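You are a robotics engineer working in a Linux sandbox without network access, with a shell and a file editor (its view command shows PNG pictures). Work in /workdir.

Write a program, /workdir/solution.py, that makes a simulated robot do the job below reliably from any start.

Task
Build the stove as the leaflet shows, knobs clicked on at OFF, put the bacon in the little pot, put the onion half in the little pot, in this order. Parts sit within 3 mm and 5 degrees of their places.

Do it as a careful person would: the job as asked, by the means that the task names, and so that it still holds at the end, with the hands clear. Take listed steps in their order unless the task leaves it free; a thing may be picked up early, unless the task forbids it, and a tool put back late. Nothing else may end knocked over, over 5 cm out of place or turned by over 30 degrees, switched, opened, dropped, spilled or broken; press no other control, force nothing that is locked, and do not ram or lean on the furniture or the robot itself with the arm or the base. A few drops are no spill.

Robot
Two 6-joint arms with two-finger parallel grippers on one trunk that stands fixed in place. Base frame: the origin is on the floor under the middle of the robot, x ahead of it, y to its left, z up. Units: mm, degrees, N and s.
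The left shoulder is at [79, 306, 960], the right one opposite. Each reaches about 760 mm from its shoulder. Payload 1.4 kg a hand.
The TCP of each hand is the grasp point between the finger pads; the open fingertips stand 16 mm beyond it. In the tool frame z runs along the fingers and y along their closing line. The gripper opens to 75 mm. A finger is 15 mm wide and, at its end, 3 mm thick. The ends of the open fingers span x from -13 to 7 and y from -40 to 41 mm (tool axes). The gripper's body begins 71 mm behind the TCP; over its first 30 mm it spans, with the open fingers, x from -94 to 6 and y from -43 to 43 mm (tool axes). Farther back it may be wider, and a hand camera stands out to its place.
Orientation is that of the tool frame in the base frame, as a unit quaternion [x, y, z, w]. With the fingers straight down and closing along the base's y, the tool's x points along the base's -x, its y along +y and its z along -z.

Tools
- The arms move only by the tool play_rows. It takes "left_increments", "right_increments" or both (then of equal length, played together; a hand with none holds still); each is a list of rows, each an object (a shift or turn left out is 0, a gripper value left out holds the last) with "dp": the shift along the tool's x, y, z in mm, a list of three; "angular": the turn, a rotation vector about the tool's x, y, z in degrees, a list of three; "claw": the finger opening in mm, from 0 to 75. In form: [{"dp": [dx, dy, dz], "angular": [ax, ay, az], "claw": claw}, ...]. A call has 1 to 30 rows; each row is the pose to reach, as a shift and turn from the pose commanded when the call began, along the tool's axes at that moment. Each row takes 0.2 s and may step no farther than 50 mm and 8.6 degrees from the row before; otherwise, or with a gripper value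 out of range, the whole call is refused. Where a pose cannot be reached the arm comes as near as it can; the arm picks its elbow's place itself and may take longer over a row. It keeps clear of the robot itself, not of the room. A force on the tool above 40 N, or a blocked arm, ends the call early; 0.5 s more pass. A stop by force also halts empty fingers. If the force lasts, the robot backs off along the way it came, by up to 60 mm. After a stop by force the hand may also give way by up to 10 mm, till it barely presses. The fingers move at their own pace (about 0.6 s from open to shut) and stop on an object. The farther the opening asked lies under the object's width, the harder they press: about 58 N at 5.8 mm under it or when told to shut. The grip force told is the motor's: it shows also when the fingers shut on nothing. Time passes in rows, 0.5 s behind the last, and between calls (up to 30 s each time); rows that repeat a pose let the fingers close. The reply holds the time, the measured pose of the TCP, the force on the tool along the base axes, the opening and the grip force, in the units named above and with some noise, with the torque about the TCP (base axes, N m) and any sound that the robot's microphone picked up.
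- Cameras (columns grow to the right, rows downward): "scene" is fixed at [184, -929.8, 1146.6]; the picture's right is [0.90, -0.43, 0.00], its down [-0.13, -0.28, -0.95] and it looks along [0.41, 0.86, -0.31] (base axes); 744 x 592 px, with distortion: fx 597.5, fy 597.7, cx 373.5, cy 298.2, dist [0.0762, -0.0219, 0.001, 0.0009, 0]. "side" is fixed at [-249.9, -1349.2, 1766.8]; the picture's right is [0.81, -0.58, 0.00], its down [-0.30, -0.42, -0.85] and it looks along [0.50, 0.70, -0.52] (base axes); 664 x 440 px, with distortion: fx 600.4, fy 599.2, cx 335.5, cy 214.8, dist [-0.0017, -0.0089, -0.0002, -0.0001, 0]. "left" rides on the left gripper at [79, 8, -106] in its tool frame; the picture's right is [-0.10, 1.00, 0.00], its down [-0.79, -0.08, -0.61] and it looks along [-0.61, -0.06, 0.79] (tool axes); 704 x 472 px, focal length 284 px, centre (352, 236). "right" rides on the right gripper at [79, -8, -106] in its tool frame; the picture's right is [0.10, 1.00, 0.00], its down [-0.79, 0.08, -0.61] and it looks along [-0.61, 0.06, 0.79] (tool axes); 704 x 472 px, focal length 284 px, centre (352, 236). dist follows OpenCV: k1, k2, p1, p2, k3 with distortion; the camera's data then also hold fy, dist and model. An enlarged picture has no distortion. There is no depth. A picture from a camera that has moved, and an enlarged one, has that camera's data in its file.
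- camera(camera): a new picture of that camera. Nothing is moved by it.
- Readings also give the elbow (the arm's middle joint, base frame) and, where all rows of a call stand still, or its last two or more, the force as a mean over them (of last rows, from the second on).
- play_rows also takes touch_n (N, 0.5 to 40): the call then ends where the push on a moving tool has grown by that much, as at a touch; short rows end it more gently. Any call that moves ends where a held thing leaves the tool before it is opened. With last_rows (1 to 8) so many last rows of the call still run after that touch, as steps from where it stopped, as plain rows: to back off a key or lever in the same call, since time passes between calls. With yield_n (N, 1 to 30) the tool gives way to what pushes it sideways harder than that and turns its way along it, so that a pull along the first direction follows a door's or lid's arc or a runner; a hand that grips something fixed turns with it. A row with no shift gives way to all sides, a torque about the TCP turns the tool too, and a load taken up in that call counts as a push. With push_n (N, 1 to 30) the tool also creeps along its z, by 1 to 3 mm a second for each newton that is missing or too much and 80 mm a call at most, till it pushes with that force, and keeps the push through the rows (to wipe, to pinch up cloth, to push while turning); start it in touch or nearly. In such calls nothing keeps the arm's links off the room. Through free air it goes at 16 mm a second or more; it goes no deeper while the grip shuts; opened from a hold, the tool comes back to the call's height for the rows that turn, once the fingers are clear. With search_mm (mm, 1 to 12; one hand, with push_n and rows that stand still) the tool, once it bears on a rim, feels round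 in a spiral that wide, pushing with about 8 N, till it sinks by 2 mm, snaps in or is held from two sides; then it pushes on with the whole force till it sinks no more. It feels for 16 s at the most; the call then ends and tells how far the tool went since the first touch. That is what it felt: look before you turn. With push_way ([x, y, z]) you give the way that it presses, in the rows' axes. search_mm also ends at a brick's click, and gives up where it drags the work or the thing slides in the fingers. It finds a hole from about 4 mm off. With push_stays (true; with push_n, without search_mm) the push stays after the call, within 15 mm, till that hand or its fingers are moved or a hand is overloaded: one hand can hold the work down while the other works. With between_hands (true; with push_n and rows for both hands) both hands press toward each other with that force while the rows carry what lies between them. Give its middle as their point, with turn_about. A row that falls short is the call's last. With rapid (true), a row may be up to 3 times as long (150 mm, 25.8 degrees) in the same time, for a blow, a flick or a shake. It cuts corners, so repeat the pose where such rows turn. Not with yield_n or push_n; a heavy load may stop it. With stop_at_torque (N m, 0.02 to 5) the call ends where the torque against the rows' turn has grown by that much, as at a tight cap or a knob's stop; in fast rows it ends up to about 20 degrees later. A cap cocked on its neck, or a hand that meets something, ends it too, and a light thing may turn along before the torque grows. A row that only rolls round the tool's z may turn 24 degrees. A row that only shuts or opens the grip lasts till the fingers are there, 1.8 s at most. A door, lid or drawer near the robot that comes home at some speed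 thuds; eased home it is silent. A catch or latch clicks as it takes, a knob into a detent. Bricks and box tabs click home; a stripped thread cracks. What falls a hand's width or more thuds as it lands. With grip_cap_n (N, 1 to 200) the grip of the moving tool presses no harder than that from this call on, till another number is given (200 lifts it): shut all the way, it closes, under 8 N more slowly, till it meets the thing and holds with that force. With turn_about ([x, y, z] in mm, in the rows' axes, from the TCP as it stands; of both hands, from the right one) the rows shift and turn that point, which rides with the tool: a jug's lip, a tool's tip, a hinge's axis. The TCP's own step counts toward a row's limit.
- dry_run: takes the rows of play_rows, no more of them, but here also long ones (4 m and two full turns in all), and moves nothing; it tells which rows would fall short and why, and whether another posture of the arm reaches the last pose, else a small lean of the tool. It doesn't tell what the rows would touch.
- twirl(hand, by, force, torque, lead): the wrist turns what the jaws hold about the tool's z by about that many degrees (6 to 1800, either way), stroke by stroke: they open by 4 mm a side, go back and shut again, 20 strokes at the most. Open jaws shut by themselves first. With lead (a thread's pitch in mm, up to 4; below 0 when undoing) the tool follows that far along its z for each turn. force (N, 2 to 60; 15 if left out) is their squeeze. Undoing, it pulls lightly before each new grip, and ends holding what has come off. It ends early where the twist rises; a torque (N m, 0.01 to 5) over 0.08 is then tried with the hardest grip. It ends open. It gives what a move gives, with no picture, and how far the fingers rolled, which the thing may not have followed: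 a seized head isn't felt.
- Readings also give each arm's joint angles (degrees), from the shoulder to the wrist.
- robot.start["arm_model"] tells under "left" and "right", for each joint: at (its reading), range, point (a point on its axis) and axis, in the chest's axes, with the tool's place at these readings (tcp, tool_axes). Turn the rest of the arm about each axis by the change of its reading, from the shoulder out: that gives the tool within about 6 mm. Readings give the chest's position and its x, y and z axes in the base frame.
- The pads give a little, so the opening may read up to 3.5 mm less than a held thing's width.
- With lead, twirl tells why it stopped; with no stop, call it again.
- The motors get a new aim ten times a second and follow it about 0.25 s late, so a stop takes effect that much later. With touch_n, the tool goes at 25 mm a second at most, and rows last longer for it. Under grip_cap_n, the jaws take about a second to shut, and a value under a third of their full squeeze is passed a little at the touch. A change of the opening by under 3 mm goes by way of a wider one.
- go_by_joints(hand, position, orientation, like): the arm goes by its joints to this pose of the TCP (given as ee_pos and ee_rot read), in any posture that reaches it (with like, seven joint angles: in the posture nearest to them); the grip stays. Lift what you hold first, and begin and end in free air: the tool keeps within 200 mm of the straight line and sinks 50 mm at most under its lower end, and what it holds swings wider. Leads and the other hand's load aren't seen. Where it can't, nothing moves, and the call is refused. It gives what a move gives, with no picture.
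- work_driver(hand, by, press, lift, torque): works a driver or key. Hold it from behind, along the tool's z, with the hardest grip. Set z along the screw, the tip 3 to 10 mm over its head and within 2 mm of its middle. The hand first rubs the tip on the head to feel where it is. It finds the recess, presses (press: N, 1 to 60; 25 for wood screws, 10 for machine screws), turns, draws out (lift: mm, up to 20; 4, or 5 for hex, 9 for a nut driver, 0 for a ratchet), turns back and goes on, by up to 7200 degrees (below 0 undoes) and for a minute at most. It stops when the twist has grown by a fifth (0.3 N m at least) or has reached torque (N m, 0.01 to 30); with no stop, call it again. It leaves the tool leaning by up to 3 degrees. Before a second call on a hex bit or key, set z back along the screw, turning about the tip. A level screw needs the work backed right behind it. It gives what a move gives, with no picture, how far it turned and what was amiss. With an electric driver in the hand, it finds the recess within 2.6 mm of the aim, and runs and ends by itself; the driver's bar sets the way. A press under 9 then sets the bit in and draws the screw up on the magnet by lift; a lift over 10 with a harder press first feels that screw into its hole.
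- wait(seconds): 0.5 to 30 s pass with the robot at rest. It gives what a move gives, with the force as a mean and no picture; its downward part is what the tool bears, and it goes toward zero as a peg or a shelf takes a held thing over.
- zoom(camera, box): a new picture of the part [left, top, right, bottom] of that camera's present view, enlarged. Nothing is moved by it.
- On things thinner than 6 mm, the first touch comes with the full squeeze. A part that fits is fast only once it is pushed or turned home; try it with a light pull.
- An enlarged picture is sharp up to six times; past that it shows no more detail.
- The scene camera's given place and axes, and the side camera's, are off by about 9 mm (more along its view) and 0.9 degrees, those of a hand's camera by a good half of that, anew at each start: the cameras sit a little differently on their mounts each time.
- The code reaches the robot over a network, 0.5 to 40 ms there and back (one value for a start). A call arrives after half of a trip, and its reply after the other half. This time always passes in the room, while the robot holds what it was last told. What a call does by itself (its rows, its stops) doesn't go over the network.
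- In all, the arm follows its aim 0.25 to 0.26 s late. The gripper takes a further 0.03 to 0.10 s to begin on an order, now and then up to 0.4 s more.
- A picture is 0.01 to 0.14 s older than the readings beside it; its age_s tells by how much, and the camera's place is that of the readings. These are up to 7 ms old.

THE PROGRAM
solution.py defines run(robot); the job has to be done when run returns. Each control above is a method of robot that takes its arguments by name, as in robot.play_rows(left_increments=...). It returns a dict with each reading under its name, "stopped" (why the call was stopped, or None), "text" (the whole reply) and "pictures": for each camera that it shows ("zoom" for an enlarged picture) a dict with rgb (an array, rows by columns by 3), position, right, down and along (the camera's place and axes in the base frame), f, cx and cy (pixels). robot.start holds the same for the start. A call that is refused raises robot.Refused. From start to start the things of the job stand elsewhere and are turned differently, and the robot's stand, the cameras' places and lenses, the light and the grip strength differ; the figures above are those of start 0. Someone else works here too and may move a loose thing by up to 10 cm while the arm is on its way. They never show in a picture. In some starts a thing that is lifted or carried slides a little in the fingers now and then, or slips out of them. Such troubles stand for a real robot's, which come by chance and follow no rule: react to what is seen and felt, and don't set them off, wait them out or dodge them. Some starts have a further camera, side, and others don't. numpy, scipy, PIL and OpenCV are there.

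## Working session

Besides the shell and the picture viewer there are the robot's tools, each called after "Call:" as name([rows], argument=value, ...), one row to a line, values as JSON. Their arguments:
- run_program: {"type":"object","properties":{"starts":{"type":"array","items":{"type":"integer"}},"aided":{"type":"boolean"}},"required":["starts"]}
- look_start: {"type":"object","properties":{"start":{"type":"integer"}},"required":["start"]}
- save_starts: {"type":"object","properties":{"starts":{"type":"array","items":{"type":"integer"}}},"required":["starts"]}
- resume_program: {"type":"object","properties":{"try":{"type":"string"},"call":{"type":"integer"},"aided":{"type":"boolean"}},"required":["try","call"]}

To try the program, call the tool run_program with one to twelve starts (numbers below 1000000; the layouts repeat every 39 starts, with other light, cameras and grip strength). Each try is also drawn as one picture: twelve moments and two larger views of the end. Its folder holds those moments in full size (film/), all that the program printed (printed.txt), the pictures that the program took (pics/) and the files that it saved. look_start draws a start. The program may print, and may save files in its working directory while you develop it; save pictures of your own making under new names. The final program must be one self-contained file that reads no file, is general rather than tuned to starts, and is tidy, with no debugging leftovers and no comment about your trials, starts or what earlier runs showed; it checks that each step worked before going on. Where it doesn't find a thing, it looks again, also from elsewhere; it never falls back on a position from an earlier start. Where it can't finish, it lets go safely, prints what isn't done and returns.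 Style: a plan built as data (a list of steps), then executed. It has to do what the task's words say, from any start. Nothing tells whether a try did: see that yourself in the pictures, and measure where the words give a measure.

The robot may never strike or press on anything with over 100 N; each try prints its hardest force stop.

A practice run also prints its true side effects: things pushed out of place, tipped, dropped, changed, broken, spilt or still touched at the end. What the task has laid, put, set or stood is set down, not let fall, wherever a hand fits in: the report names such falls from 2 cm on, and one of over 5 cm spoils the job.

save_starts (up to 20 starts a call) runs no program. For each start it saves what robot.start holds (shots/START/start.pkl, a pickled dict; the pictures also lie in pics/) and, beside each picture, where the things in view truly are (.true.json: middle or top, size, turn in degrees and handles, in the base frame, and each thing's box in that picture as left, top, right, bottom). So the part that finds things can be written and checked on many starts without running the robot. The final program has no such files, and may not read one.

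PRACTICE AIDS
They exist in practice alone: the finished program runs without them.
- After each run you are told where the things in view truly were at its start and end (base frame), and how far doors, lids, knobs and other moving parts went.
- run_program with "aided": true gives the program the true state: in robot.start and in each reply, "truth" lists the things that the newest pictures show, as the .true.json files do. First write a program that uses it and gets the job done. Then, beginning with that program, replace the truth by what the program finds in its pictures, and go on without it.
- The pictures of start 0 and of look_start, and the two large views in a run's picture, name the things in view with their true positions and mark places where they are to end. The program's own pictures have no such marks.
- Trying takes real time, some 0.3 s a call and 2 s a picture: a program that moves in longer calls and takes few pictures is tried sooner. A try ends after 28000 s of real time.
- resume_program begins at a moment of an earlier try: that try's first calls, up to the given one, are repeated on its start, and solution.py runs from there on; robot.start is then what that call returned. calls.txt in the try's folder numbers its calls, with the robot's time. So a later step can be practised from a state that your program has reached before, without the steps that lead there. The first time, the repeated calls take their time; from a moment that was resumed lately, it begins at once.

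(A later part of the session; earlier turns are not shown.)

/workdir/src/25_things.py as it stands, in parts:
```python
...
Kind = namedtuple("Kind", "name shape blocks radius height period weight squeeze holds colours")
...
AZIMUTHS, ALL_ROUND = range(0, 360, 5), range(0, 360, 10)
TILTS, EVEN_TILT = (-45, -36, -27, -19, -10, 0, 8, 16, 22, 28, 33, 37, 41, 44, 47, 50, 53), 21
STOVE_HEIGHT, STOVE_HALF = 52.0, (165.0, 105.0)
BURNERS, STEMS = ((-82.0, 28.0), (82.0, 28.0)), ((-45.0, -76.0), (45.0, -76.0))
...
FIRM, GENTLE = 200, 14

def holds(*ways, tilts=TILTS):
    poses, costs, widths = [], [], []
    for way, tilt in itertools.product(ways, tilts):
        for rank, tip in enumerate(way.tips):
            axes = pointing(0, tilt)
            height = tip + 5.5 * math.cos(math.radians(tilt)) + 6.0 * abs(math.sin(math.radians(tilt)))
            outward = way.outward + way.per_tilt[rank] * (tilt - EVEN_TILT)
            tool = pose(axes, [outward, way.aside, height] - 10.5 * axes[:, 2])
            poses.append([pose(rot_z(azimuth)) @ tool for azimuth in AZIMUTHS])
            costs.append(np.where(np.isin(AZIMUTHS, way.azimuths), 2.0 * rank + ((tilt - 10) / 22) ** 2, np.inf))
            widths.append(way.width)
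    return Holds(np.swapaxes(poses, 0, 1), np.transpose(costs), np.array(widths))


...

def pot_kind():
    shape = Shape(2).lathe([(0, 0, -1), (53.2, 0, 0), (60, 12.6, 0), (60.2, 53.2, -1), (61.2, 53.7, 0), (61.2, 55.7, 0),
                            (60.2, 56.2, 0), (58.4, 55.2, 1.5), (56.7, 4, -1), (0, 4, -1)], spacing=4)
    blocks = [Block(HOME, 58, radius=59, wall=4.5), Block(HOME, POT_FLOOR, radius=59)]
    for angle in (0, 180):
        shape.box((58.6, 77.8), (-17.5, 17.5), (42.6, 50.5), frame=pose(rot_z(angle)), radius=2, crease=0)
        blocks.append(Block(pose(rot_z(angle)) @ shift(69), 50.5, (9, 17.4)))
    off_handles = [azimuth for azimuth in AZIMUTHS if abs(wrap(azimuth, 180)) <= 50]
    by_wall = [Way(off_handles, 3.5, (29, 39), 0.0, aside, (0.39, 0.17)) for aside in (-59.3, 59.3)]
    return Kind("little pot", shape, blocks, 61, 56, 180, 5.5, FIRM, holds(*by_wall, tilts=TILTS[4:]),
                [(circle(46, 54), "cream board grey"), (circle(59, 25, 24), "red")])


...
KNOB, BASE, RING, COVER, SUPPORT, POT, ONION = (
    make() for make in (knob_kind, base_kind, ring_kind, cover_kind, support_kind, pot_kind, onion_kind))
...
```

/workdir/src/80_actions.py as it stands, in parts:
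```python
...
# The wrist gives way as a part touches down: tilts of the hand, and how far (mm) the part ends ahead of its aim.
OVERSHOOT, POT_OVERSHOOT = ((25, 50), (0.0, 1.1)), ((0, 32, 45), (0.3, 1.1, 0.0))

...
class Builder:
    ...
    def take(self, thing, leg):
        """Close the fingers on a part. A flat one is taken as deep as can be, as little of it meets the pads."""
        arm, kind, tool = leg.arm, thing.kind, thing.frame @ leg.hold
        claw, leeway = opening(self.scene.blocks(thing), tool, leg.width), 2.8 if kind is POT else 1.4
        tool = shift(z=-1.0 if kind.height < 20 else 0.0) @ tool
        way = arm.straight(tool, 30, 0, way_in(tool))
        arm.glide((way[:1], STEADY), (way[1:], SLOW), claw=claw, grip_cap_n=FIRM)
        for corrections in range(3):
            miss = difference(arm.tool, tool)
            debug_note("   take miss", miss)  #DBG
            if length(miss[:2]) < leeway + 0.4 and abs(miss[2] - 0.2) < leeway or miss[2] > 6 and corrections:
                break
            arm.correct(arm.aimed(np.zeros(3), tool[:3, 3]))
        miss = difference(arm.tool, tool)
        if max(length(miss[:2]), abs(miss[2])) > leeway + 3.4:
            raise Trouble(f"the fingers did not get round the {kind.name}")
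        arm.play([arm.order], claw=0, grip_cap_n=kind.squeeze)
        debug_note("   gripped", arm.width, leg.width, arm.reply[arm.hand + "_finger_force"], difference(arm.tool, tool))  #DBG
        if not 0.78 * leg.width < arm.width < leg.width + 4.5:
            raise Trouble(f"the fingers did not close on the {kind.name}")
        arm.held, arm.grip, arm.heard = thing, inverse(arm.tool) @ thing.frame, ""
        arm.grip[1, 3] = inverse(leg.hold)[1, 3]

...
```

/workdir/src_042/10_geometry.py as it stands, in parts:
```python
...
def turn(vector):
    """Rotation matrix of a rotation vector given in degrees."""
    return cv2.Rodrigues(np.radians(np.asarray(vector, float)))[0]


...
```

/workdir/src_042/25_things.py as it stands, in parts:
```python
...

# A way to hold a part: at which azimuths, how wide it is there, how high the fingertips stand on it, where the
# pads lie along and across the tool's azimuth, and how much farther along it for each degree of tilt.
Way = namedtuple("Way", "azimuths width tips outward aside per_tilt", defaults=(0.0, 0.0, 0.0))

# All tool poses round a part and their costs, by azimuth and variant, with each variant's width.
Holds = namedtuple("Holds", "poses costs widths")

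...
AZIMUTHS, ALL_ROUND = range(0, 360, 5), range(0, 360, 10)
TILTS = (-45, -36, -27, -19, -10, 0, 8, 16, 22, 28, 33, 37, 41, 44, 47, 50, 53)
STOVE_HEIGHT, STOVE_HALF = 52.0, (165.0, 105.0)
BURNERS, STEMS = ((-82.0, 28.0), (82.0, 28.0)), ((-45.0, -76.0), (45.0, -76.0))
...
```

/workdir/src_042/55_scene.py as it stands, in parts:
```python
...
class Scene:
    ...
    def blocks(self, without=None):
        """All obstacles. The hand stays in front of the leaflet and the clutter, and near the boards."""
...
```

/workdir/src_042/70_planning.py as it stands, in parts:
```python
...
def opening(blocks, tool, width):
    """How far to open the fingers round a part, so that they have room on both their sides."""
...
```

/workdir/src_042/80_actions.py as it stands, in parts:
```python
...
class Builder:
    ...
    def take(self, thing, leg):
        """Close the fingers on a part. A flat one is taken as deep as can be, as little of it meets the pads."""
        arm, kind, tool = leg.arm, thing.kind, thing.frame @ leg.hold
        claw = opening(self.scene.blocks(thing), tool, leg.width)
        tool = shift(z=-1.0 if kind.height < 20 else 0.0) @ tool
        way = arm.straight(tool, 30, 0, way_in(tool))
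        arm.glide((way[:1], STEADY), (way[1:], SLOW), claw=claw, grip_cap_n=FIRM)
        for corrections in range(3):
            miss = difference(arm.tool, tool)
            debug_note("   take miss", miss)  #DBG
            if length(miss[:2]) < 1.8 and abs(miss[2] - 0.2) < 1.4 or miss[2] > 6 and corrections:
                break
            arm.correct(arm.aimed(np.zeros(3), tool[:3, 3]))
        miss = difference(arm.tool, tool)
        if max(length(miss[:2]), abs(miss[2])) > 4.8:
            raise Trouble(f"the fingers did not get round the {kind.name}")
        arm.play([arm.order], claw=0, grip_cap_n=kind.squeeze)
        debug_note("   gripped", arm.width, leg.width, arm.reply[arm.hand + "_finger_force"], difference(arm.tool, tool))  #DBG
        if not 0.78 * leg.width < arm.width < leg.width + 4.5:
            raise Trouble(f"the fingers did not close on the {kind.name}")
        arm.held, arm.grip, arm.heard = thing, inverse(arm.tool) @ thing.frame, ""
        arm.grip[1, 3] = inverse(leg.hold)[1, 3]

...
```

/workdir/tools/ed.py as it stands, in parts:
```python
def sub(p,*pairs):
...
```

```bash
cd /workdir; cat dev/t_potdeep2.py; python dev/t_potdeep2.py '046_*' v 2>&1 | grep "^046" | awk '{t=substr($5,2)+0; if (t>=37) print}' | sort -k5 | cut -c1-120
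```

```text
exec(open('/workdir/dev/load.py').read())
R=[]
for d in sorted(sum((glob.glob(f'/workdir/runs/{p}/log.pkl') for p in sys.argv[1:] if p[0]=='0'),[])):
    run=d.split('/')[-2]; L=getlog(run); last=None; cur=None
    tips=[(int(n.split()[2]),int(n.split()[1])) for n in L['notes'] if n.startswith('TIP')]
    for f in L['fits']:
        if f['kind']!=5: continue
        tip=([39]+[t for i,t in tips if i<=f['i']])[-1]
        l=L['looks'][f['i']]; tool=f['view']@inverse(l['mount'])
        if f['what']=='in hand' and last!='in hand':
            g0,g1=inverse(tool)@f['expected'],inverse(tool)@f['frame']; t=np.array([0,0,14.1])
            p0,p1=carry(inverse(g0),t),carry(inverse(g1),t); dd=difference(g1@inverse(g0),HOME); side=np.sign(g0[1,3])
            cur=dict(run=run,i=f['i'],tip=tip,tilt=180-lean_of(tool),d0=56-p0[2],d1=56-p1[2],rot=dd[3:]*[side,1,side],w=l['width'],sc=f['score'],tool=tool,side=side,h=l['h'],off=np.full(2,np.nan),yaw=np.nan,seen=np.full(2,np.nan),lean=lean_of(f['frame']))
            R.append(cur)
        if f['what']=='check' and last=='in hand' and cur and l['truth']:
            T=l['truth']; st=[t for t in T if t['name']=='table stove']; p=[t for t in T if t['name']=='little pot' and 'centre' in t]
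            if st and p and abs(p[0]['centre'][2]-870)<2:
                S=pose(rot_z(st[0]['yaw']),(*st[0]['centre'][:2],792)); off=np.array(p[0]['centre'])-carry(S,[82,28,0])
                ah=unit((cur['tool'][:3,2]-cur['tool'][:3,0])*[1,1,0]); cur['off']=np.array([off@ah,off@np.cross(UP,ah)*cur['side']]); cur['yaw']=wrap(p[0]['yaw']-st[0]['yaw'],180)*cur['side']
        last=f['what']
for tip in sorted({r['tip'] for r in R}):
    Q=[r for r in R if r['tip']==tip]; A=np.array([(r['d0'],r['d1'],r['d1']-r['d0'],r['w'],*r['rot'],r['lean'],r['sc']) for r in Q])
    print('tip',tip,len(Q),'d0 d1 change width rx ry rz lean score'); print(np.percentile(A,[0,10,50,90,100],axis=0))
    for lo,hi in ((0,20),(20,39),(39,46),(46,60)):
        O=np.array([(*r['off'],r['yaw']) for r in Q if lo<=r['tilt']<hi and np.isfinite(r['off'][0])]).reshape(-1,3)
        if len(O): print('   tilt',lo,hi,len(O),'ahead/aside/yaw mean',O.mean(0),'sd',O.std(0),'rms %.2f max %.2f'%(np.sqrt((O[:,:2]**2).sum(1).mean()),np.linalg.norm(O[:,:2],axis=1).max()))
if 'v' in sys.argv:
    for r in R:
        if np.isfinite(r['off'][0]): print(r['run'],r['i'],r['tip'],r['h'][0],'t%.0f'%r['tilt'],int(r['side']),'w',r['w'],r['rot'],r['off'],r['yaw'])
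046_start319 25 33 r t39 -1 w 5.3 [ 2.99 -0.17 -0.56] [0.12 1.41] -0.0
046_start319 20 28 r t40 -1 w 5.1 [2.42 0.11 1.68] [0.11 1.41] -0.0
046_start319 31 28 r t40 -1 w 5.3 [ 3.41 -0.34  2.68] [ 0. -0.] -0.0
046_start319 39 33 r t40 -1 w 5.4 [ 3.36 -0.23 -0.35] [-0.77 -0.64] -0.0
046_start313 23 28 r t41 -1 w 4.8 [1.69 0.11 0.45] [-0.82  0.57] 1.0
046_start315 21 28 l t43 1 w 5.5 [ 2.6   1.15 -1.25] [ 0.76 -0.04] 0.0
046_start318 25 33 r t46 -1 w 4.6 [ 3.4  -0.23  0.69] [-0.76  0.65] 5.0
046_start318 33 28 r t46 -1 w 5.3 [ 4.66 -3.44  1.52] [-2.04 -0.91] 2.0
046_start317 20 28 l t46 -1 w 5.8 [ 3.68 -0.7   1.03] [-0.23 -2.82] 2.0
046_start353 35 28 r t46 1 w 5.3 [3.66 0.22 0.89] [-0.87 -1.15] 1.0
046_start318 20 28 r t49 -1 w 5.7 [ 5.88 -1.68  0.87] [ 0. -0.] 3.0
046_start318 40 33 r t52 1 w 5.4 [ 2.93 -1.91 -0.08] [ 0.31 -2.81] 1.0
```

```bash
cd /workdir; cat src/70_planning.py; grep -h "leg little pot" runs/04[01]_*/dbg.txt | grep "final True" | awk '{print $7}' | sort -n | uniq -c; ls runs | sed 's/_start.*//' | sort | uniq -c | tail -15
```

```text
# ---------------------------------------------------------------- choosing holds and routes

HOVER, FINGER_GAP = 50.0, 4.0
RELAY_COST, UNSAFE_COST = 9.0, 70.0

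# Heights above the pot's floor at which food may be let go where the hand does not fit in, with their costs.
DROPS, LONGEST_FALL = ((4, 0), (9, 1), (14, 3), (18, 7), (25, 26), (32, 32), (39, 40)), 40

# A place for a part: its pose on the stove, the turns that are as good, how high above it the part meets its
# guide, and its cost.
Goal = namedtuple("Goal", "seat turns entry cost")

# One carry. hold is the tool's pose on the part, landing the part's pose on the stove when it is set down.
Leg = namedtuple("Leg", "cost arm hold width landing entry final")


def crowding(blocks, tools, width):
    """The cost of each tool pose from how near the hand comes to obstacles."""
    free = gaps(blocks, tools, hand_points(width), enough=10.0)
    return (1.5 * np.maximum(3 - free, 0) ** 2 + (10 - free) / 10).sum(0)


def opening(blocks, tool, width):
    """How far to open the fingers round a part, so that they have room on both their sides."""
    least = crowding(blocks, tool[None], width + 2 * FINGER_GAP)
    for gap in (10.0, 8.0, 6.0, 5.0):
        if crowding(blocks, tool[None], width + 3 * gap) < least + 1:
            return min(width + 2 * gap, OPEN)
    return width + 2 * FINGER_GAP


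def way_in(tools):
    """The steepest direction along the pads, from which the fingers come down round a part."""
    return unit(UP - tools[..., :3, 1] * tools[..., 2:3, 1])


def posture_costs(arm, tools):
    """The cost of each tool pose from how awkward it is for the arm; endless if out of reach."""
    joints, raised = arm.joints_for(tools), arm.joints_for(shift(z=0.6 * HOVER) @ tools)
    elbow, sway, roll = (joints[..., k] - arm.offsets[k] for k in (2, 4, 5))
    costs = (np.maximum(62 - elbow, elbow - 130).clip(0) / 14) ** 2 + ((sway - 90) / 30) ** 2 + (roll / 70) ** 2
    for failed in arm.shunned:
        near = np.linalg.norm(tools[:, :3, 3] - failed[:3, 3], axis=1) < 30
        costs += 8 * near * np.exp(6 * ((tools[:, :3, :3] * failed[:3, :3]).sum((1, 2)) - 3))
    lacking = np.maximum(4 - arm.spare(joints), 1 - arm.spare(raised)).clip(0)
    return np.where((arm.spare(joints) > 0) & (lacking < 9), costs + 5 * lacking, np.inf)


def hold_costs(arms, kind, frame, turns, blocks):
    """The cost of each hold on a part that stands at frame and is turned, by turn, arm, azimuth and variant."""
    tools, allowed = frame @ kind.holds.poses, np.isfinite(kind.holds.costs)
    wanted = np.any([np.roll(allowed, angle // AZIMUTHS.step, 0) for angle in turns], 0)
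    costs = np.full((len(arms), *wanted.shape), np.inf)
    costs[:, wanted] = [posture_costs(arm, tools[wanted]) for arm in arms]
    for width in np.unique(kind.holds.widths) if blocks else ():
        chosen = (costs.min(0) < 25) & (kind.holds.widths == width)
        near, opened = tools[chosen], width + 2 * FINGER_GAP
        near[:, :3, 3] += 30 * way_in(near)
        costs[:, chosen] += np.maximum(crowding(blocks, tools[chosen], opened), crowding(ROBOT_BLOCKS, near, opened))
        costs[:, ~chosen & (kind.holds.widths == width)] = np.inf
    return np.array([np.roll(costs, -angle // AZIMUTHS.step, 1) for angle in turns])


def leant(kind, place, lean):
    """The pose of a part that touches down at a place with its top leant towards the robot."""
    rotation = rot_y(-lean)
    height = kind.radius * rotation[2, 0] + kind.height / 2 * rotation[2, 2]
    return pose(rotation, place + height * UP) @ shift(z=-kind.height / 2)


def plan_leg(scene, arms, thing, goals, inertia):
    """The next carry on a part's cheapest way to one of its goals.

    Where no hand can take it there in one hold, it is first set down where it can be taken anew.
    inertia is the cost of a hold that lies far from where its arm is now.
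    """
    kind, blocks = thing.kind, scene.blocks(thing)
    take = hold_costs(arms, kind, thing.frame, [0], blocks)[0] + kind.holds.costs
    take += [inertia * np.minimum(np.abs(arm.joints_for(thing.frame @ kind.holds.poses) - arm.joints).sum(-1) / 90, 1)
             for arm in arms]

    def cheapest(costs, goal, final):
        which, arm, azimuth, variant = np.unravel_index(np.argmin(costs), costs.shape)
        return Leg(costs.min(), arms[arm], kind.holds.poses[azimuth, variant], kind.holds.widths[variant],
                   goal.seat @ pose(rot_z(goal.turns[which])), goal.entry, final)

    legs, finish = [], np.full_like(take, np.inf)
    for goal in sorted(goals, key=lambda goal: goal.cost):
        if goal.cost < finish.min() + 4:
            put = 2 * hold_costs(arms, kind, scene.stove @ goal.seat, goal.turns, blocks) + goal.cost
            legs.append(cheapest(take + put, goal, True))
            finish = np.minimum(finish, put.min(0) + kind.holds.costs)

    def relay(spot, lean, obstacles):
        seat, turns = leant(kind, spot, lean), range(0, 360 if lean else kind.period or 360, 10)
        there = hold_costs(arms, kind, shift(*spot), turns, obstacles)
        onward = (there + finish).min((1, 2, 3), keepdims=True) + RELAY_COST + lean
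        there = hold_costs(arms, kind, seat, turns, obstacles) if lean else there
        return cheapest(take + there + onward, Goal(inverse(scene.stove) @ seat, turns, 0.0, 0.0), False)

    for lean in (0, 20):
        if min(leg.cost for leg in legs) > take.min() + finish.min() + RELAY_COST + lean:
            bounds = sorted(((relay(spot, lean, []).cost, *spot) for spot in scene.free_spots(thing)))
            for bound, *spot in bounds[:25]:
                if bound + 2 < min(leg.cost for leg in legs):
                    legs.append(relay(np.array(spot), lean, blocks))
    return min(legs, key=lambda leg: leg.cost)


def eased_landing(scene, leg):
    """The landing of a part that may have slid or turned in the fingers, put right as far as the hand has room.

    Food keeps its turn and may end a little aside or be let go a little higher. Other parts may only lean.
    """
    arm, kind, landing = leg.arm, leg.arm.held.kind, scene.stove @ leg.landing
    middle = shift(z=kind.height / 2)
    slid, turned = difference(landing @ leg.hold @ arm.grip @ middle, landing @ middle).reshape(2, 3)
    if leg.final and kind.name in FOOD:
        offs = np.array([np.r_[height * UP + share * slid, turned] for height in range(5) for share in (0, 0.5, 1)])
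    else:
        rise = kind.radius * math.sin(math.radians(length(turned[:2])))
        offs = np.outer(np.linspace(0, 1, 4), [0, 0, rise, *turned[:2], 0])
    landings = np.array([nudged(landing @ middle, off) @ inverse(middle) for off in offs])
    costs = crowding(scene.blocks(arm.held), shift(z=-1) @ landings @ inverse(arm.grip), arm.width + 2 * FINGER_GAP)
    return landings[np.argmin(costs + offs ** 2 @ [0.3, 0.3, 0.5, 0.15, 0.15, 0])]


def goals_in_pot(scene, kind):
    """Places in the pot for a piece of food, with room left for another; low, level and far ones cost least."""
    floor = carry(scene.stove @ scene.pot.frame, POT_FLOOR * UP)
    inside = [(other, frame[:3, 3]) for other, frame in scene.things(*scene.loose) if other.name in FOOD]
    places = np.vstack([circle(POT_FLOOR_RADIUS - kind.radius - 4, 0), circle(19, 0)[:12 * bool(inside)]])
    goals = []
    for place, (drop, fall_cost), lean in itertools.product(places, DROPS, (0, 18, 36)):
        touch = max((other.radius + kind.radius + 1 - length((there - floor - place)[:2]) for other, there in inside),
                    default=0)
        cost = max(touch, 0) ** 2 / 2 if inside else 1 - place[0] / length(place)
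        seat = inverse(scene.stove) @ leant(kind, floor + place + drop * UP, lean)
        fall = carry(seat, UP * kind.height / 2)[2] - kind.height / 2 - scene.pot.frame[2, 3] - POT_FLOOR
        if fall < LONGEST_FALL:
            goals.append(Goal(seat, ALL_ROUND, POT.height - POT_FLOOR - drop, cost + fall_cost + lean / 2.5))
    return goals


def goals_of(scene, step, kind):
    if step.seat is None:
        return goals_in_pot(scene, kind)
    return [Goal(step.seat, range(0, 360, kind.period or 10), step.entry, 0.0)]


def leg_for(scene, arms, thing, step, inertia):
    """The next carry of a part in a step. If it leans so that no hand can take it squarely, it counts as level."""
    leg = plan_leg(scene, arms, thing, goals_of(scene, step, thing.kind), inertia)
    if leg.cost > UNSAFE_COST and 1 < lean_of(thing.frame) < 16:
        thing.frame = levelled(thing.frame)
        return leg_for(scene, arms, thing, step, inertia)
    return leg


      2 8.00
      8 16.00
      6 22.00
      8 28.00
     12 33.00
     10 37.00
      6 41.00
      4 44.00
      3 47.00
      4 50.00
      3 53.00
     10 033
     10 034
     10 035
     10 036
      4 037
     10 038
      8 039
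     12 040
     12 041
     12 042
      2 043
      1 044
      1 045
     10 046
      8 047
```

```bash
cd /workdir; sed -n 60,108p src/25_things.py; sed -n 126,175p src/25_things.py; grep -h "leg little pot" runs/04[345]_*/dbg.txt | cut -c1-80 | head
```

```text
                    (x, y, 0), 1.5)
    return shape


def board_shape():
    (x, y), (thickness, height) = BOARD_HALF, BOARD_WALL
    return Shape(6).box((-x, x), (-y, y), (0, BOARD_HEIGHT)).box((x - thickness, x), (-y, y), (0, height), foot=False)


def knob_kind():
    shape = Shape(1.5).lathe([(0, 0, -1), (15.9, 0, 1), (15.9, 13.3, 0.5), (14.6, 15.7, 0.5), (0, 15.7, -1)])
    shape.box((-4.1, 4.1), (-15.2, 15.2), (13.7, 26.6), radius=1.2, crease=0.2, foot=False)
    pointer = [(-1.5, 2, 26.6), (1.5, 2, 26.6), (1.5, 14.3, 26.6), (-1.5, 14.3, 26.6)]
    for i in range(4):
        shape.line(pointer[i - 1], pointer[i], UP, UP, crease=2, spacing=1)
    return Kind("knob", shape, [Block(HOME, 27, radius=16)], 16, 27, 360, 0.2, FIRM, holds(Way(ALL_ROUND, 32, (4, 7))),
                [(circle(10, 13), "black brown"), (circle(27, 12), "not black")])


def base_kind():
    shape = Shape(2).lathe([(10.5, 0, -1), (29, 0, 0.5), (29, 11.15, 1), (16.35, 11.15, 0.7), (16.35, 16.1, 1),
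                            (15, 18.2, 1), (10.5, 18.2, 1)])
    blocks = [Block(HOME, 11, radius=28.5), Block(HOME, 18, radius=16.2)]
    return Kind("alloy base", shape, blocks, 28.5, 18, 0, 0.6, FIRM, holds(Way(ALL_ROUND, 57, (3, 5))),
                [(circle(22, 11), "grey white"), (circle(39, 9), "not grey white")])


def ring_kind():
    shape = Shape(2).lathe([(17.3, 0, 0.5), (26.1, 0, 0.5), (26.1, 10.5, 0.5), (25.65, 11.25, 0.5), (18.15, 11.25, 1),
                            (17.3, 10.1, 1)])
    return Kind("brass ring", shape, [Block(HOME, 12, radius=25.5)], 25.5, 12, 0, 0.8, FIRM,
                holds(Way(ALL_ROUND, 51, (3, 5))), [(circle(21, 9), "brass"), (circle(36, 8), "not brass")])


def cover_kind():
    shape = Shape(2).lathe([(0, 0, -1), (15, 0, 0), (15, 5.1, -1), (27.8, 5.1, 1), (27.8, 12.5, 0.5), (0, 14, -1)])
    return Kind("black cover", shape, [Block(HOME, 14, radius=28)], 28, 14, 0, 1.0, FIRM,
                holds(Way(ALL_ROUND, 56, (3, 5))), [(circle(21, 12), "black grey"), (circle(39, 10), "not black grey")])


def support_kind():
    shape, blocks = Shape(3).lathe([(56.6, 0, 0), (63.4, 0, 0), (63.4, 6.6, 0.2), (56.6, 6.6, 0.2)]), []
    diagonals = (45, 135, 225, 315)
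    for angle in diagonals:
        upright = pose(rot_z(angle) @ rot_x(90))
        shape.prism([(56.9, 6.6), (62.9, 6.6), (62.9, 49.4), (56.9, 49.4)], -3.2, 3.2, upright, 0.5, 0)
        shape.prism([(31.3, 42.5), (57.9, 33.3), (57.9, 49.4), (31.3, 49.4)], -3.2, 3.2, upright, 0.5, 0)
        blocks.append(Block(pose(rot_z(angle)) @ shift(46.4), 50, (15.6, 3.2)))
    blocks.append(Block(HOME, 7, radius=59.1, wall=3.4))

def bacon_kind(lying):
    """The piece of bacon, lying as this rotation turns it."""
    x, y, height = np.abs(lying @ [38, 30, 27])
    shape = Shape(1.5)
    for layer in ((-13.2, 0.0), (0.0, 7.3), (7.3, 13.2)):
        shape.box((-18.6, 18.6), (-14.7, 14.7), layer, frame=pose(lying, UP * height / 2), radius=1.0, crease=0.4)
    tips = (height / 2 - 5, height - 11)
    return Kind("bacon", shape, [Block(HOME, height, (x / 2, y / 2))], math.hypot(x, y) / 2, height,
                180 if lying[2, 2] > 0.5 else 360, 0.3, GENTLE, holds(Way((0, 180), y, tips), Way((90, 270), x, tips)),
                [(circle(10, 22), "brown red black grey"), (circle(36, 14), "not brown red black grey")])


def onion_kind():
    dome = [(22 * math.cos(a), 4.5 + 23.7 * math.sin(a), 0) for a in np.radians(range(0, 90, 12))]
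    shape = Shape(2).lathe([(0, 0, -1), (21, 0, 1), *dome, (3.5, 28.2, 1), (0, 28.2, -1)])
    return Kind("onion half", shape, [Block(HOME, 28, radius=22)], 22, 28, 0, 0.3, GENTLE,
                holds(Way(ALL_ROUND, 44, (2.5, 4.5))),
                [(circle(13, 15), "white cream grey"), (circle(33, 12), "not white cream grey")])


STOVE, BOARD = stove_shape(), board_shape()
STOVE_BLOCKS = [Block(HOME, 0, STOVE_HALF)] + [
    Block(shift(*at), top, radius=radius)
    for places, tiers in ((BURNERS, ((55, 5), (10, 19))), (STEMS, ((8, 3), (4, 16))))
    for at in places for radius, top in tiers]
STOVE_COLOURS = [(rectangle(150, 92, 0), "white grey"), (rectangle(200, 140, 0), "not white")] + [
    (circle(38, 5, 6) + [*at, 0], "not board table") for at in BURNERS]
BOARD_BLOCKS = [Block(HOME, BOARD_HEIGHT, BOARD_HALF),
                Block(shift(BOARD_HALF[0] - BOARD_WALL[0] / 2), BOARD_WALL[1], (BOARD_WALL[0] / 2, BOARD_HALF[1]))]
BOARD_OUTLINE = np.array([(1, 1, 1), (-1, 1, 1), (-1, -1, 1), (1, -1, 1)]) * (*BOARD_HALF, BOARD_HEIGHT)
KNOB, BASE, RING, COVER, SUPPORT, POT, ONION = (
    make() for make in (knob_kind, base_kind, ring_kind, cover_kind, support_kind, pot_kind, onion_kind))
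BACON, BACON_ON_SIDE, BACON_ON_END = (bacon_kind(lying) for lying in (np.eye(3), rot_x(90), rot_y(90)))
FOOD = (BACON.name, ONION.name)

# The parts on the table, each with its ways of lying and its number, the easiest to tell first.
PARTS = (((POT,), 1), ((RING,), 2), ((SUPPORT,), 2), ((BASE,), 2), ((COVER,), 2), ((KNOB,), 2), ((ONION,), 1),
         ((BACON, BACON_ON_SIDE, BACON_ON_END), 1))


def ways_of_lying(kind):
    return next(kinds for kinds, _ in PARTS if kinds[0].name == kind.name)


 leg little pot left 6.69 tilt 37.00 final True [46.46 59.89 57.8  25.06 94.88  
 leg little pot left 4.30 tilt 37.00 final True [46.02 60.23 56.94 26.1  94.86  
 leg little pot left 6.45 tilt 37.00 final True [56.45 63.74 49.93 29.21 92.13  
 leg little pot left 6.18 tilt 37.00 final True [56.36 63.95 49.72 29.2  92.08  
 leg little pot right 7.60 tilt 47.00 final True [  2.76  30.28 118.87  -7.75  6
 leg little pot right 5.38 tilt 47.00 final True [  3.51  29.91 119.85  -9.01  6
 leg little pot left 6.79 tilt 37.00 final True [46.03 60.62 56.21 26.35 93.51  
 leg little pot left 4.50 tilt 37.00 final True [45.79 60.77 56.01 26.52 94.58  
 leg little pot left 2.78 tilt 0.00 final True [  1.13  20.57  97.28  61.57  90.
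 leg little pot left 1.63 tilt 0.00 final True [  0.82  21.98  95.68  62.83  89.
```

```bash
cd /workdir; cp -r src src_047; cp src_042/25_things.py src/25_things.py; cd tools && python - <<'E'
from ed import sub
sub('25_things.py',
('''# A way to hold a part: at which azimuths, how wide it is there, how high the fingertips stand on it, where the
# pads lie along and across the tool's azimuth, and how much farther along it for each degree of tilt.
Way = namedtuple("Way", "azimuths width tips outward aside per_tilt", defaults=(0.0, 0.0, 0.0))
''','''# A way to hold a part: at which azimuths, how wide it is there, how high the fingertips stand on it, where the
# pads lie along and across the tool's azimuth, how much farther along it for each degree of tilt, at which tilts,
# and what it costs.
TILTS = (-45, -36, -27, -19, -10, 0, 8, 16, 22, 28, 33, 37, 41, 44, 47, 50, 53)
Way = namedtuple("Way", "azimuths width tips outward aside per_tilt tilts cost", defaults=(0.0, 0.0, 0.0, TILTS, 0.0))
'''),
('''TILTS = (-45, -36, -27, -19, -10, 0, 8, 16, 22, 28, 33, 37, 41, 44, 47, 50, 53)
STOVE_HEIGHT''','''STOVE_HEIGHT'''),
('''def holds(*ways, tilts=TILTS):
    poses, costs, widths = [], [], []
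    for way, tilt in itertools.product(ways, tilts):
        for rank, tip in enumerate(way.tips):
''','''def holds(*ways):
    poses, costs, widths = [], [], []
    for way in ways:
        for tilt, (rank, tip) in itertools.product(way.tilts, enumerate(way.tips)):
'''),
('''            costs.append(np.where(np.isin(AZIMUTHS, way.azimuths), 2.0 * rank + ((tilt - 10) / 22) ** 2, np.inf))
''','''            cost = way.cost + 2.0 * rank + ((tilt - 10) / 22) ** 2
            costs.append(np.where(np.isin(AZIMUTHS, way.azimuths), cost, np.inf))
'''),
('''    return Kind("little pot", shape, blocks, 61, 56, 180, 5.5, FIRM,
                holds(*[Way(off_handles, 3.5, (39,), -3.6, aside, 0.17) for aside in (-59.3, 59.3)], tilts=TILTS[4:]),
''','''    deep = [Way(off_handles, 3.5, (29,), -8.2, aside, 0.39, TILTS[4:-3]) for aside in (-59.3, 59.3)]
    shallow = [Way(off_handles, 3.5, (39,), -3.6, aside, 0.17, TILTS[4:], 2.0) for aside in (-59.3, 59.3)]
    return Kind("little pot", shape, blocks, 61, 56, 180, 5.5, FIRM, holds(*deep, *shallow),
'''),
('''def pot_kind():
''','''def pot_kind():
    """The pot is held by its wall: deep, except with a hand so flat that the curved wall would twist in it."""
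'''))
sub('80_actions.py',
('((0, 32, 45), (0.3, 1.1, 0.0))','((0, 32, 45, 52), (0.3, 1.1, 0.0, -0.6))'),
('''        claw, leeway = opening(self.scene.blocks(thing), tool, leg.width), 2.8 if kind is POT else 1.4
''','''        claw = opening(self.scene.blocks(thing), tool, leg.width)
        leeway = 2.8 if kind is POT and leg.hold[2, 3] < POT.height - 6 else 1.4
'''),
('''"""Close the fingers on a part. A flat one is taken as deep as can be, as little of it meets the pads."""
''','''"""Close the fingers on a part.

        A flat one is taken as deep as can be, as little of it meets the pads. A deep hold on the pot may be less exact.
        """
'''))
E
cd ..; diff -u src_042/25_things.py src/25_things.py | head -70; python tools/build.py; export OMP_NUM_THREADS=1 OPENBLAS_NUM_THREADS=1; cat dev/t_plan.py | head -50
```

```text
--- src_042/25_things.py	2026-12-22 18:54:46.135133604 +0000
+++ src/25_things.py	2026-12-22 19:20:13.942593703 +0000
@@ -4,8 +4,10 @@
 Block = namedtuple("Block", "frame top half radius wall", defaults=((0.0, 0.0), 0.0, 0.0))
 
 # A way to hold a part: at which azimuths, how wide it is there, how high the fingertips stand on it, where the
-# pads lie along and across the tool's azimuth, and how much farther along it for each degree of tilt.
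-Way = namedtuple("Way", "azimuths width tips outward aside per_tilt", defaults=(0.0, 0.0, 0.0))
+# pads lie along and across the tool's azimuth, how much farther along it for each degree of tilt, at which tilts,
+# and what it costs.
+TILTS = (-45, -36, -27, -19, -10, 0, 8, 16, 22, 28, 33, 37, 41, 44, 47, 50, 53)
+Way = namedtuple("Way", "azimuths width tips outward aside per_tilt tilts cost", defaults=(0.0, 0.0, 0.0, TILTS, 0.0))
 
 # All tool poses round a part and their costs, by azimuth and variant, with each variant's width.
 Holds = namedtuple("Holds", "poses costs widths")
@@ -16,7 +18,6 @@
 
 HOME = np.eye(4)
 AZIMUTHS, ALL_ROUND = range(0, 360, 5), range(0, 360, 10)
-TILTS = (-45, -36, -27, -19, -10, 0, 8, 16, 22, 28, 33, 37, 41, 44, 47, 50, 53)
 STOVE_HEIGHT, STOVE_HALF = 52.0, (165.0, 105.0)
 BURNERS, STEMS = ((-82.0, 28.0), (82.0, 28.0)), ((-45.0, -76.0), (45.0, -76.0))
 BOARD_HALF, BOARD_HEIGHT, BOARD_WALL = (160.0, 130.0), 9.0, (10.0, 39.0)
@@ -24,15 +25,16 @@
 FIRM, GENTLE = 200, 14
 
 
-def holds(*ways, tilts=TILTS):
+def holds(*ways):
     poses, costs, widths = [], [], []
-    for way, tilt in itertools.product(ways, tilts):
-        for rank, tip in enumerate(way.tips):
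+    for way in ways:
+        for tilt, (rank, tip) in itertools.product(way.tilts, enumerate(way.tips)):
             axes = pointing(0, tilt)
             height = tip + 5.5 * math.cos(math.radians(tilt)) + 6.0 * abs(math.sin(math.radians(tilt)))
             tool = pose(axes, [way.outward + way.per_tilt * tilt, way.aside, height] - 10.5 * axes[:, 2])
             poses.append([pose(rot_z(azimuth)) @ tool for azimuth in AZIMUTHS])
-            costs.append(np.where(np.isin(AZIMUTHS, way.azimuths), 2.0 * rank + ((tilt - 10) / 22) ** 2, np.inf))
+            cost = way.cost + 2.0 * rank + ((tilt - 10) / 22) ** 2
+            costs.append(np.where(np.isin(AZIMUTHS, way.azimuths), cost, np.inf))
             widths.append(way.width)
     return Holds(np.swapaxes(poses, 0, 1), np.transpose(costs), np.array(widths))
 
@@ -110,6 +112,7 @@
 
 
 def pot_kind():
+    """The pot is held by its wall: deep, except with a hand so flat that the curved wall would twist in it."""
     shape = Shape(2).lathe([(0, 0, -1), (53.2, 0, 0), (60, 12.6, 0), (60.2, 53.2, -1), (61.2, 53.7, 0), (61.2, 55.7, 0),
                             (60.2, 56.2, 0), (58.4, 55.2, 1.5), (56.7, 4, -1), (0, 4, -1)], spacing=4)
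     blocks = [Block(HOME, 58, radius=59, wall=4.5), Block(HOME, POT_FLOOR, radius=59)]
@@ -117,8 +120,9 @@
         shape.box((58.6, 77.8), (-17.5, 17.5), (42.6, 50.5), frame=pose(rot_z(angle)), radius=2, crease=0)
         blocks.append(Block(pose(rot_z(angle)) @ shift(69), 50.5, (9, 17.4)))
     off_handles = [azimuth for azimuth in AZIMUTHS if abs(wrap(azimuth, 180)) <= 50]
-    return Kind("little pot", shape, blocks, 61, 56, 180, 5.5, FIRM,
-                holds(*[Way(off_handles, 3.5, (39,), -3.6, aside, 0.17) for aside in (-59.3, 59.3)], tilts=TILTS[4:]),
+    deep = [Way(off_handles, 3.5, (29,), -8.2, aside, 0.39, TILTS[4:-3]) for aside in (-59.3, 59.3)]
+    shallow = [Way(off_handles, 3.5, (39,), -3.6, aside, 0.17, TILTS[4:], 2.0) for aside in (-59.3, 59.3)]
+    return Kind("little pot", shape, blocks, 61, 56, 180, 5.5, FIRM, holds(*deep, *shallow),
                 [(circle(46, 54), "cream board grey"), (circle(59, 25, 24), "red")])
 
 
2262 lines
exec(open('/workdir/dev/load.py').read())
def truth_scene(s,off=(0,0,0)):
    S=pickle.load(open(f'/workdir/shots/{s}/start.pkl','rb')); cal=Calibration(); arms=[Arm(FakeRobot(S),h,cal) for h in SIDES]
    T=truth(s); st=[t for t in T if t['name']=='table stove'][0]; cal.put_stove(pose(rot_z(st['yaw']),(*st['centre'][:2],792))); scene=Scene(cal)
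    B={t['name']:t for t in T if 'board' in t['name']}
    l,r=B.get('stove grate board'),B.get('little pot board')
    c=st['centre']
    lp=l['centre'][:2] if l else ([r['centre'][0],r['centre'][1]+630] if r else [c[0]-35,c[1]+315]); rp=r['centre'][:2] if r else [lp[0],lp[1]-630]
    scene.boards=[shift(*lp,740),shift(*rp,740)]
    for t in T:
        if t['name'] in NAMES:
            k=NAMES[t['name']]
            if t['tilt']==90: k=BACON_ON_SIDE; t=dict(t,tilt=0,centre=t['centre'])
            R=scene.rests(k,np.array(t['centre']),t['yaw']); f=min(R,key=lambda f:abs(lean_of(f)-t['tilt'])+abs(carry(f,[0,0,k.height/2])[2]-t['centre'][2]))
            f[:3,3]+=t['centre']-carry(f,[0,0,k.height/2]); scene.loose.append(Thing(k,shift(*off)@f))
    scene.boards=[shift(*off)@b for b in scene.boards]; cal.state[:3]+=off
    return scene,arms
if __name__=='__main__':
  dx=float(([a[1:] for a in sys.argv[1:] if a[0]=='x']+[0])[0]); lim=float(([a[1:] for a in sys.argv[1:] if a[0]=='c']+[0])[0])
  for s in [int(a) for a in sys.argv[1:] if a.isdigit()]:
    scene,arms=truth_scene(s,(dx,0,0)); out=[]; t0=time.time()
    for step in PLAN[:-1]:
        cands=[t for t in scene.loose if t.kind.name==step.name]
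        txt=''; worst=0
        for n in range(3):
            def goals(k): return goals_of(scene,step,k)
            leg,thing=min(((plan_leg(scene,arms,t,goals(t.kind),3),t) for t in cands),key=lambda p:p[0].cost); cands=[thing]; worst=max(worst,leg.cost)
            bl=scene.blocks(thing); a=thing.frame@leg.hold; b=scene.stove@leg.landing@leg.hold
            g=[gaps(bl,x[None],hand_points(leg.width+8)).min() for x in (a,b)]; q=[leg.arm.joints_for(x) for x in (a,b)]
            tilt=np.degrees(np.arctan2(leg.hold[2,0],-leg.hold[2,2]))
            txt+='%s%.0f t%.0f e%.0f/%.0f g%.0f/%.0f'%(leg.arm.hand[0].upper(),leg.cost,tilt,q[0][2],q[1][2],*g)+(' l%.0f'%lean_of(leg.landing) if lean_of(leg.landing)>1 else '')+('' if leg.final else '>')
            if step.seat is None and leg.final: txt+=' d%.0f'%(leg.landing[2,3]-53.9)+' @%.0f,%.0f'%tuple((scene.stove[:3,:3]@(leg.landing-scene.pot.frame)[:3,3])[:2])
            if leg.final:
                scene.loose.remove(thing); thing.frame=leg.landing; scene.built.append(thing)
                if step.seat is None: thing.frame=pose(rot_z(yaw_of(leg.landing)),(*carry(leg.landing,UP*14)[:2],53.9))
                break
            f=scene.stove@leg.landing; thing.frame=pose(rot_z(yaw_of(f)),scene.grounded(f[None,:2,3])[0])
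        if worst>lim or step.seat is None: out.append(step.name.split()[-1][:3]+':'+txt)
    print(s,'%.0fs'%(time.time()-t0),' | '.join(out),flush=True)
```

```bash
cd /workdir; cd tools && python - <<'E'
from ed import sub
sub('25_things.py',('deep, except with a hand so flat that the curved wall would twist in it.','deep, except by a very flat hand, in which a deep hold lets it turn.'))
E
cd ..; python tools/build.py; ls shots | tr '\n' ' '; export OMP_NUM_THREADS=1 OPENBLAS_NUM_THREADS=1
sed -e "s/txt+='%s%.0f t%.0f e/txt+=('D' if thing.kind is POT and leg.hold[2,3]<50 else '')+'%s%.0f t%.0f e/" -e "s/if worst>lim or step.seat is None:/if thing.kind is POT:/" -e "s/for step in PLAN\[:-1\]:/for step in PLAN[:-3]:/" dev/t_plan.py > dev/t_plan_pot.py
(python dev/t_plan_pot.py 0 2 4 6 8 10 12 14 16 18 > /tmp/a.txt &  python dev/t_plan_pot.py 1 3 5 7 9 11 13 15 17 19 > /tmp/b.txt; wait); cat /tmp/a.txt /tmp/b.txt | sort -n
```

```text
2262 lines
0 1 10 11 12 13 14 15 16 17 18 19 2 3 4 5 6 7 8 9 0 3s pot:DR24 t-41 e52/67 g27/16>R11 t-53 e122/54 g9/30
1 2s pot:DR7 t-41 e74/62 g23/29
2 2s pot:DL8 t-41 e52/127 g25/29
3 2s pot:DL7 t-44 e52/106 g29/29
4 2s pot:DR14 t-22 e57/75 g29/29>DL4 t-33 e86/63 g29/29
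5 2s pot:L14 t-50 e49/101 g30/30
6 2s pot:R9 t-50 e98/55 g23/30
7 1s pot:DR7 t-41 e95/56 g29/29
8 3s pot:DR5 t-33 e97/58 g29/29
9 2s pot:DR5 t-33 e107/58 g29/29
10 2s pot:DR5 t-41 e124/61 g30/29
11 2s pot:DL7 t-33 e51/113 g17/29
12 2s pot:DR4 t-22 e117/60 g29/29
13 3s pot:DR8 t-37 e63/59 g7/29
14 2s pot:DR6 t-41 e107/56 g26/29
15 2s pot:DL6 t-44 e55/112 g18/29
16 3s pot:DR3 t-22 e105/60 g29/29
17 2s pot:DL5 t-37 e58/114 g29/29
18 2s pot:DR9 t-44 e107/51 g29/29
19 2s pot:DL5 t-37 e58/116 g25/29
```

```bash
cd /workdir; ls tools; sed -n 1,40p tools/res.py 2>/dev/null
```

```text
acc.py
build.py
dbg.sh
ed.py
endchk.py
foodlow.py
land.py
lay.py
mont.py
plot.py
potacc.py
scores.py
slides.py
slides2.py
stat.py
takes.py
unused.py
```

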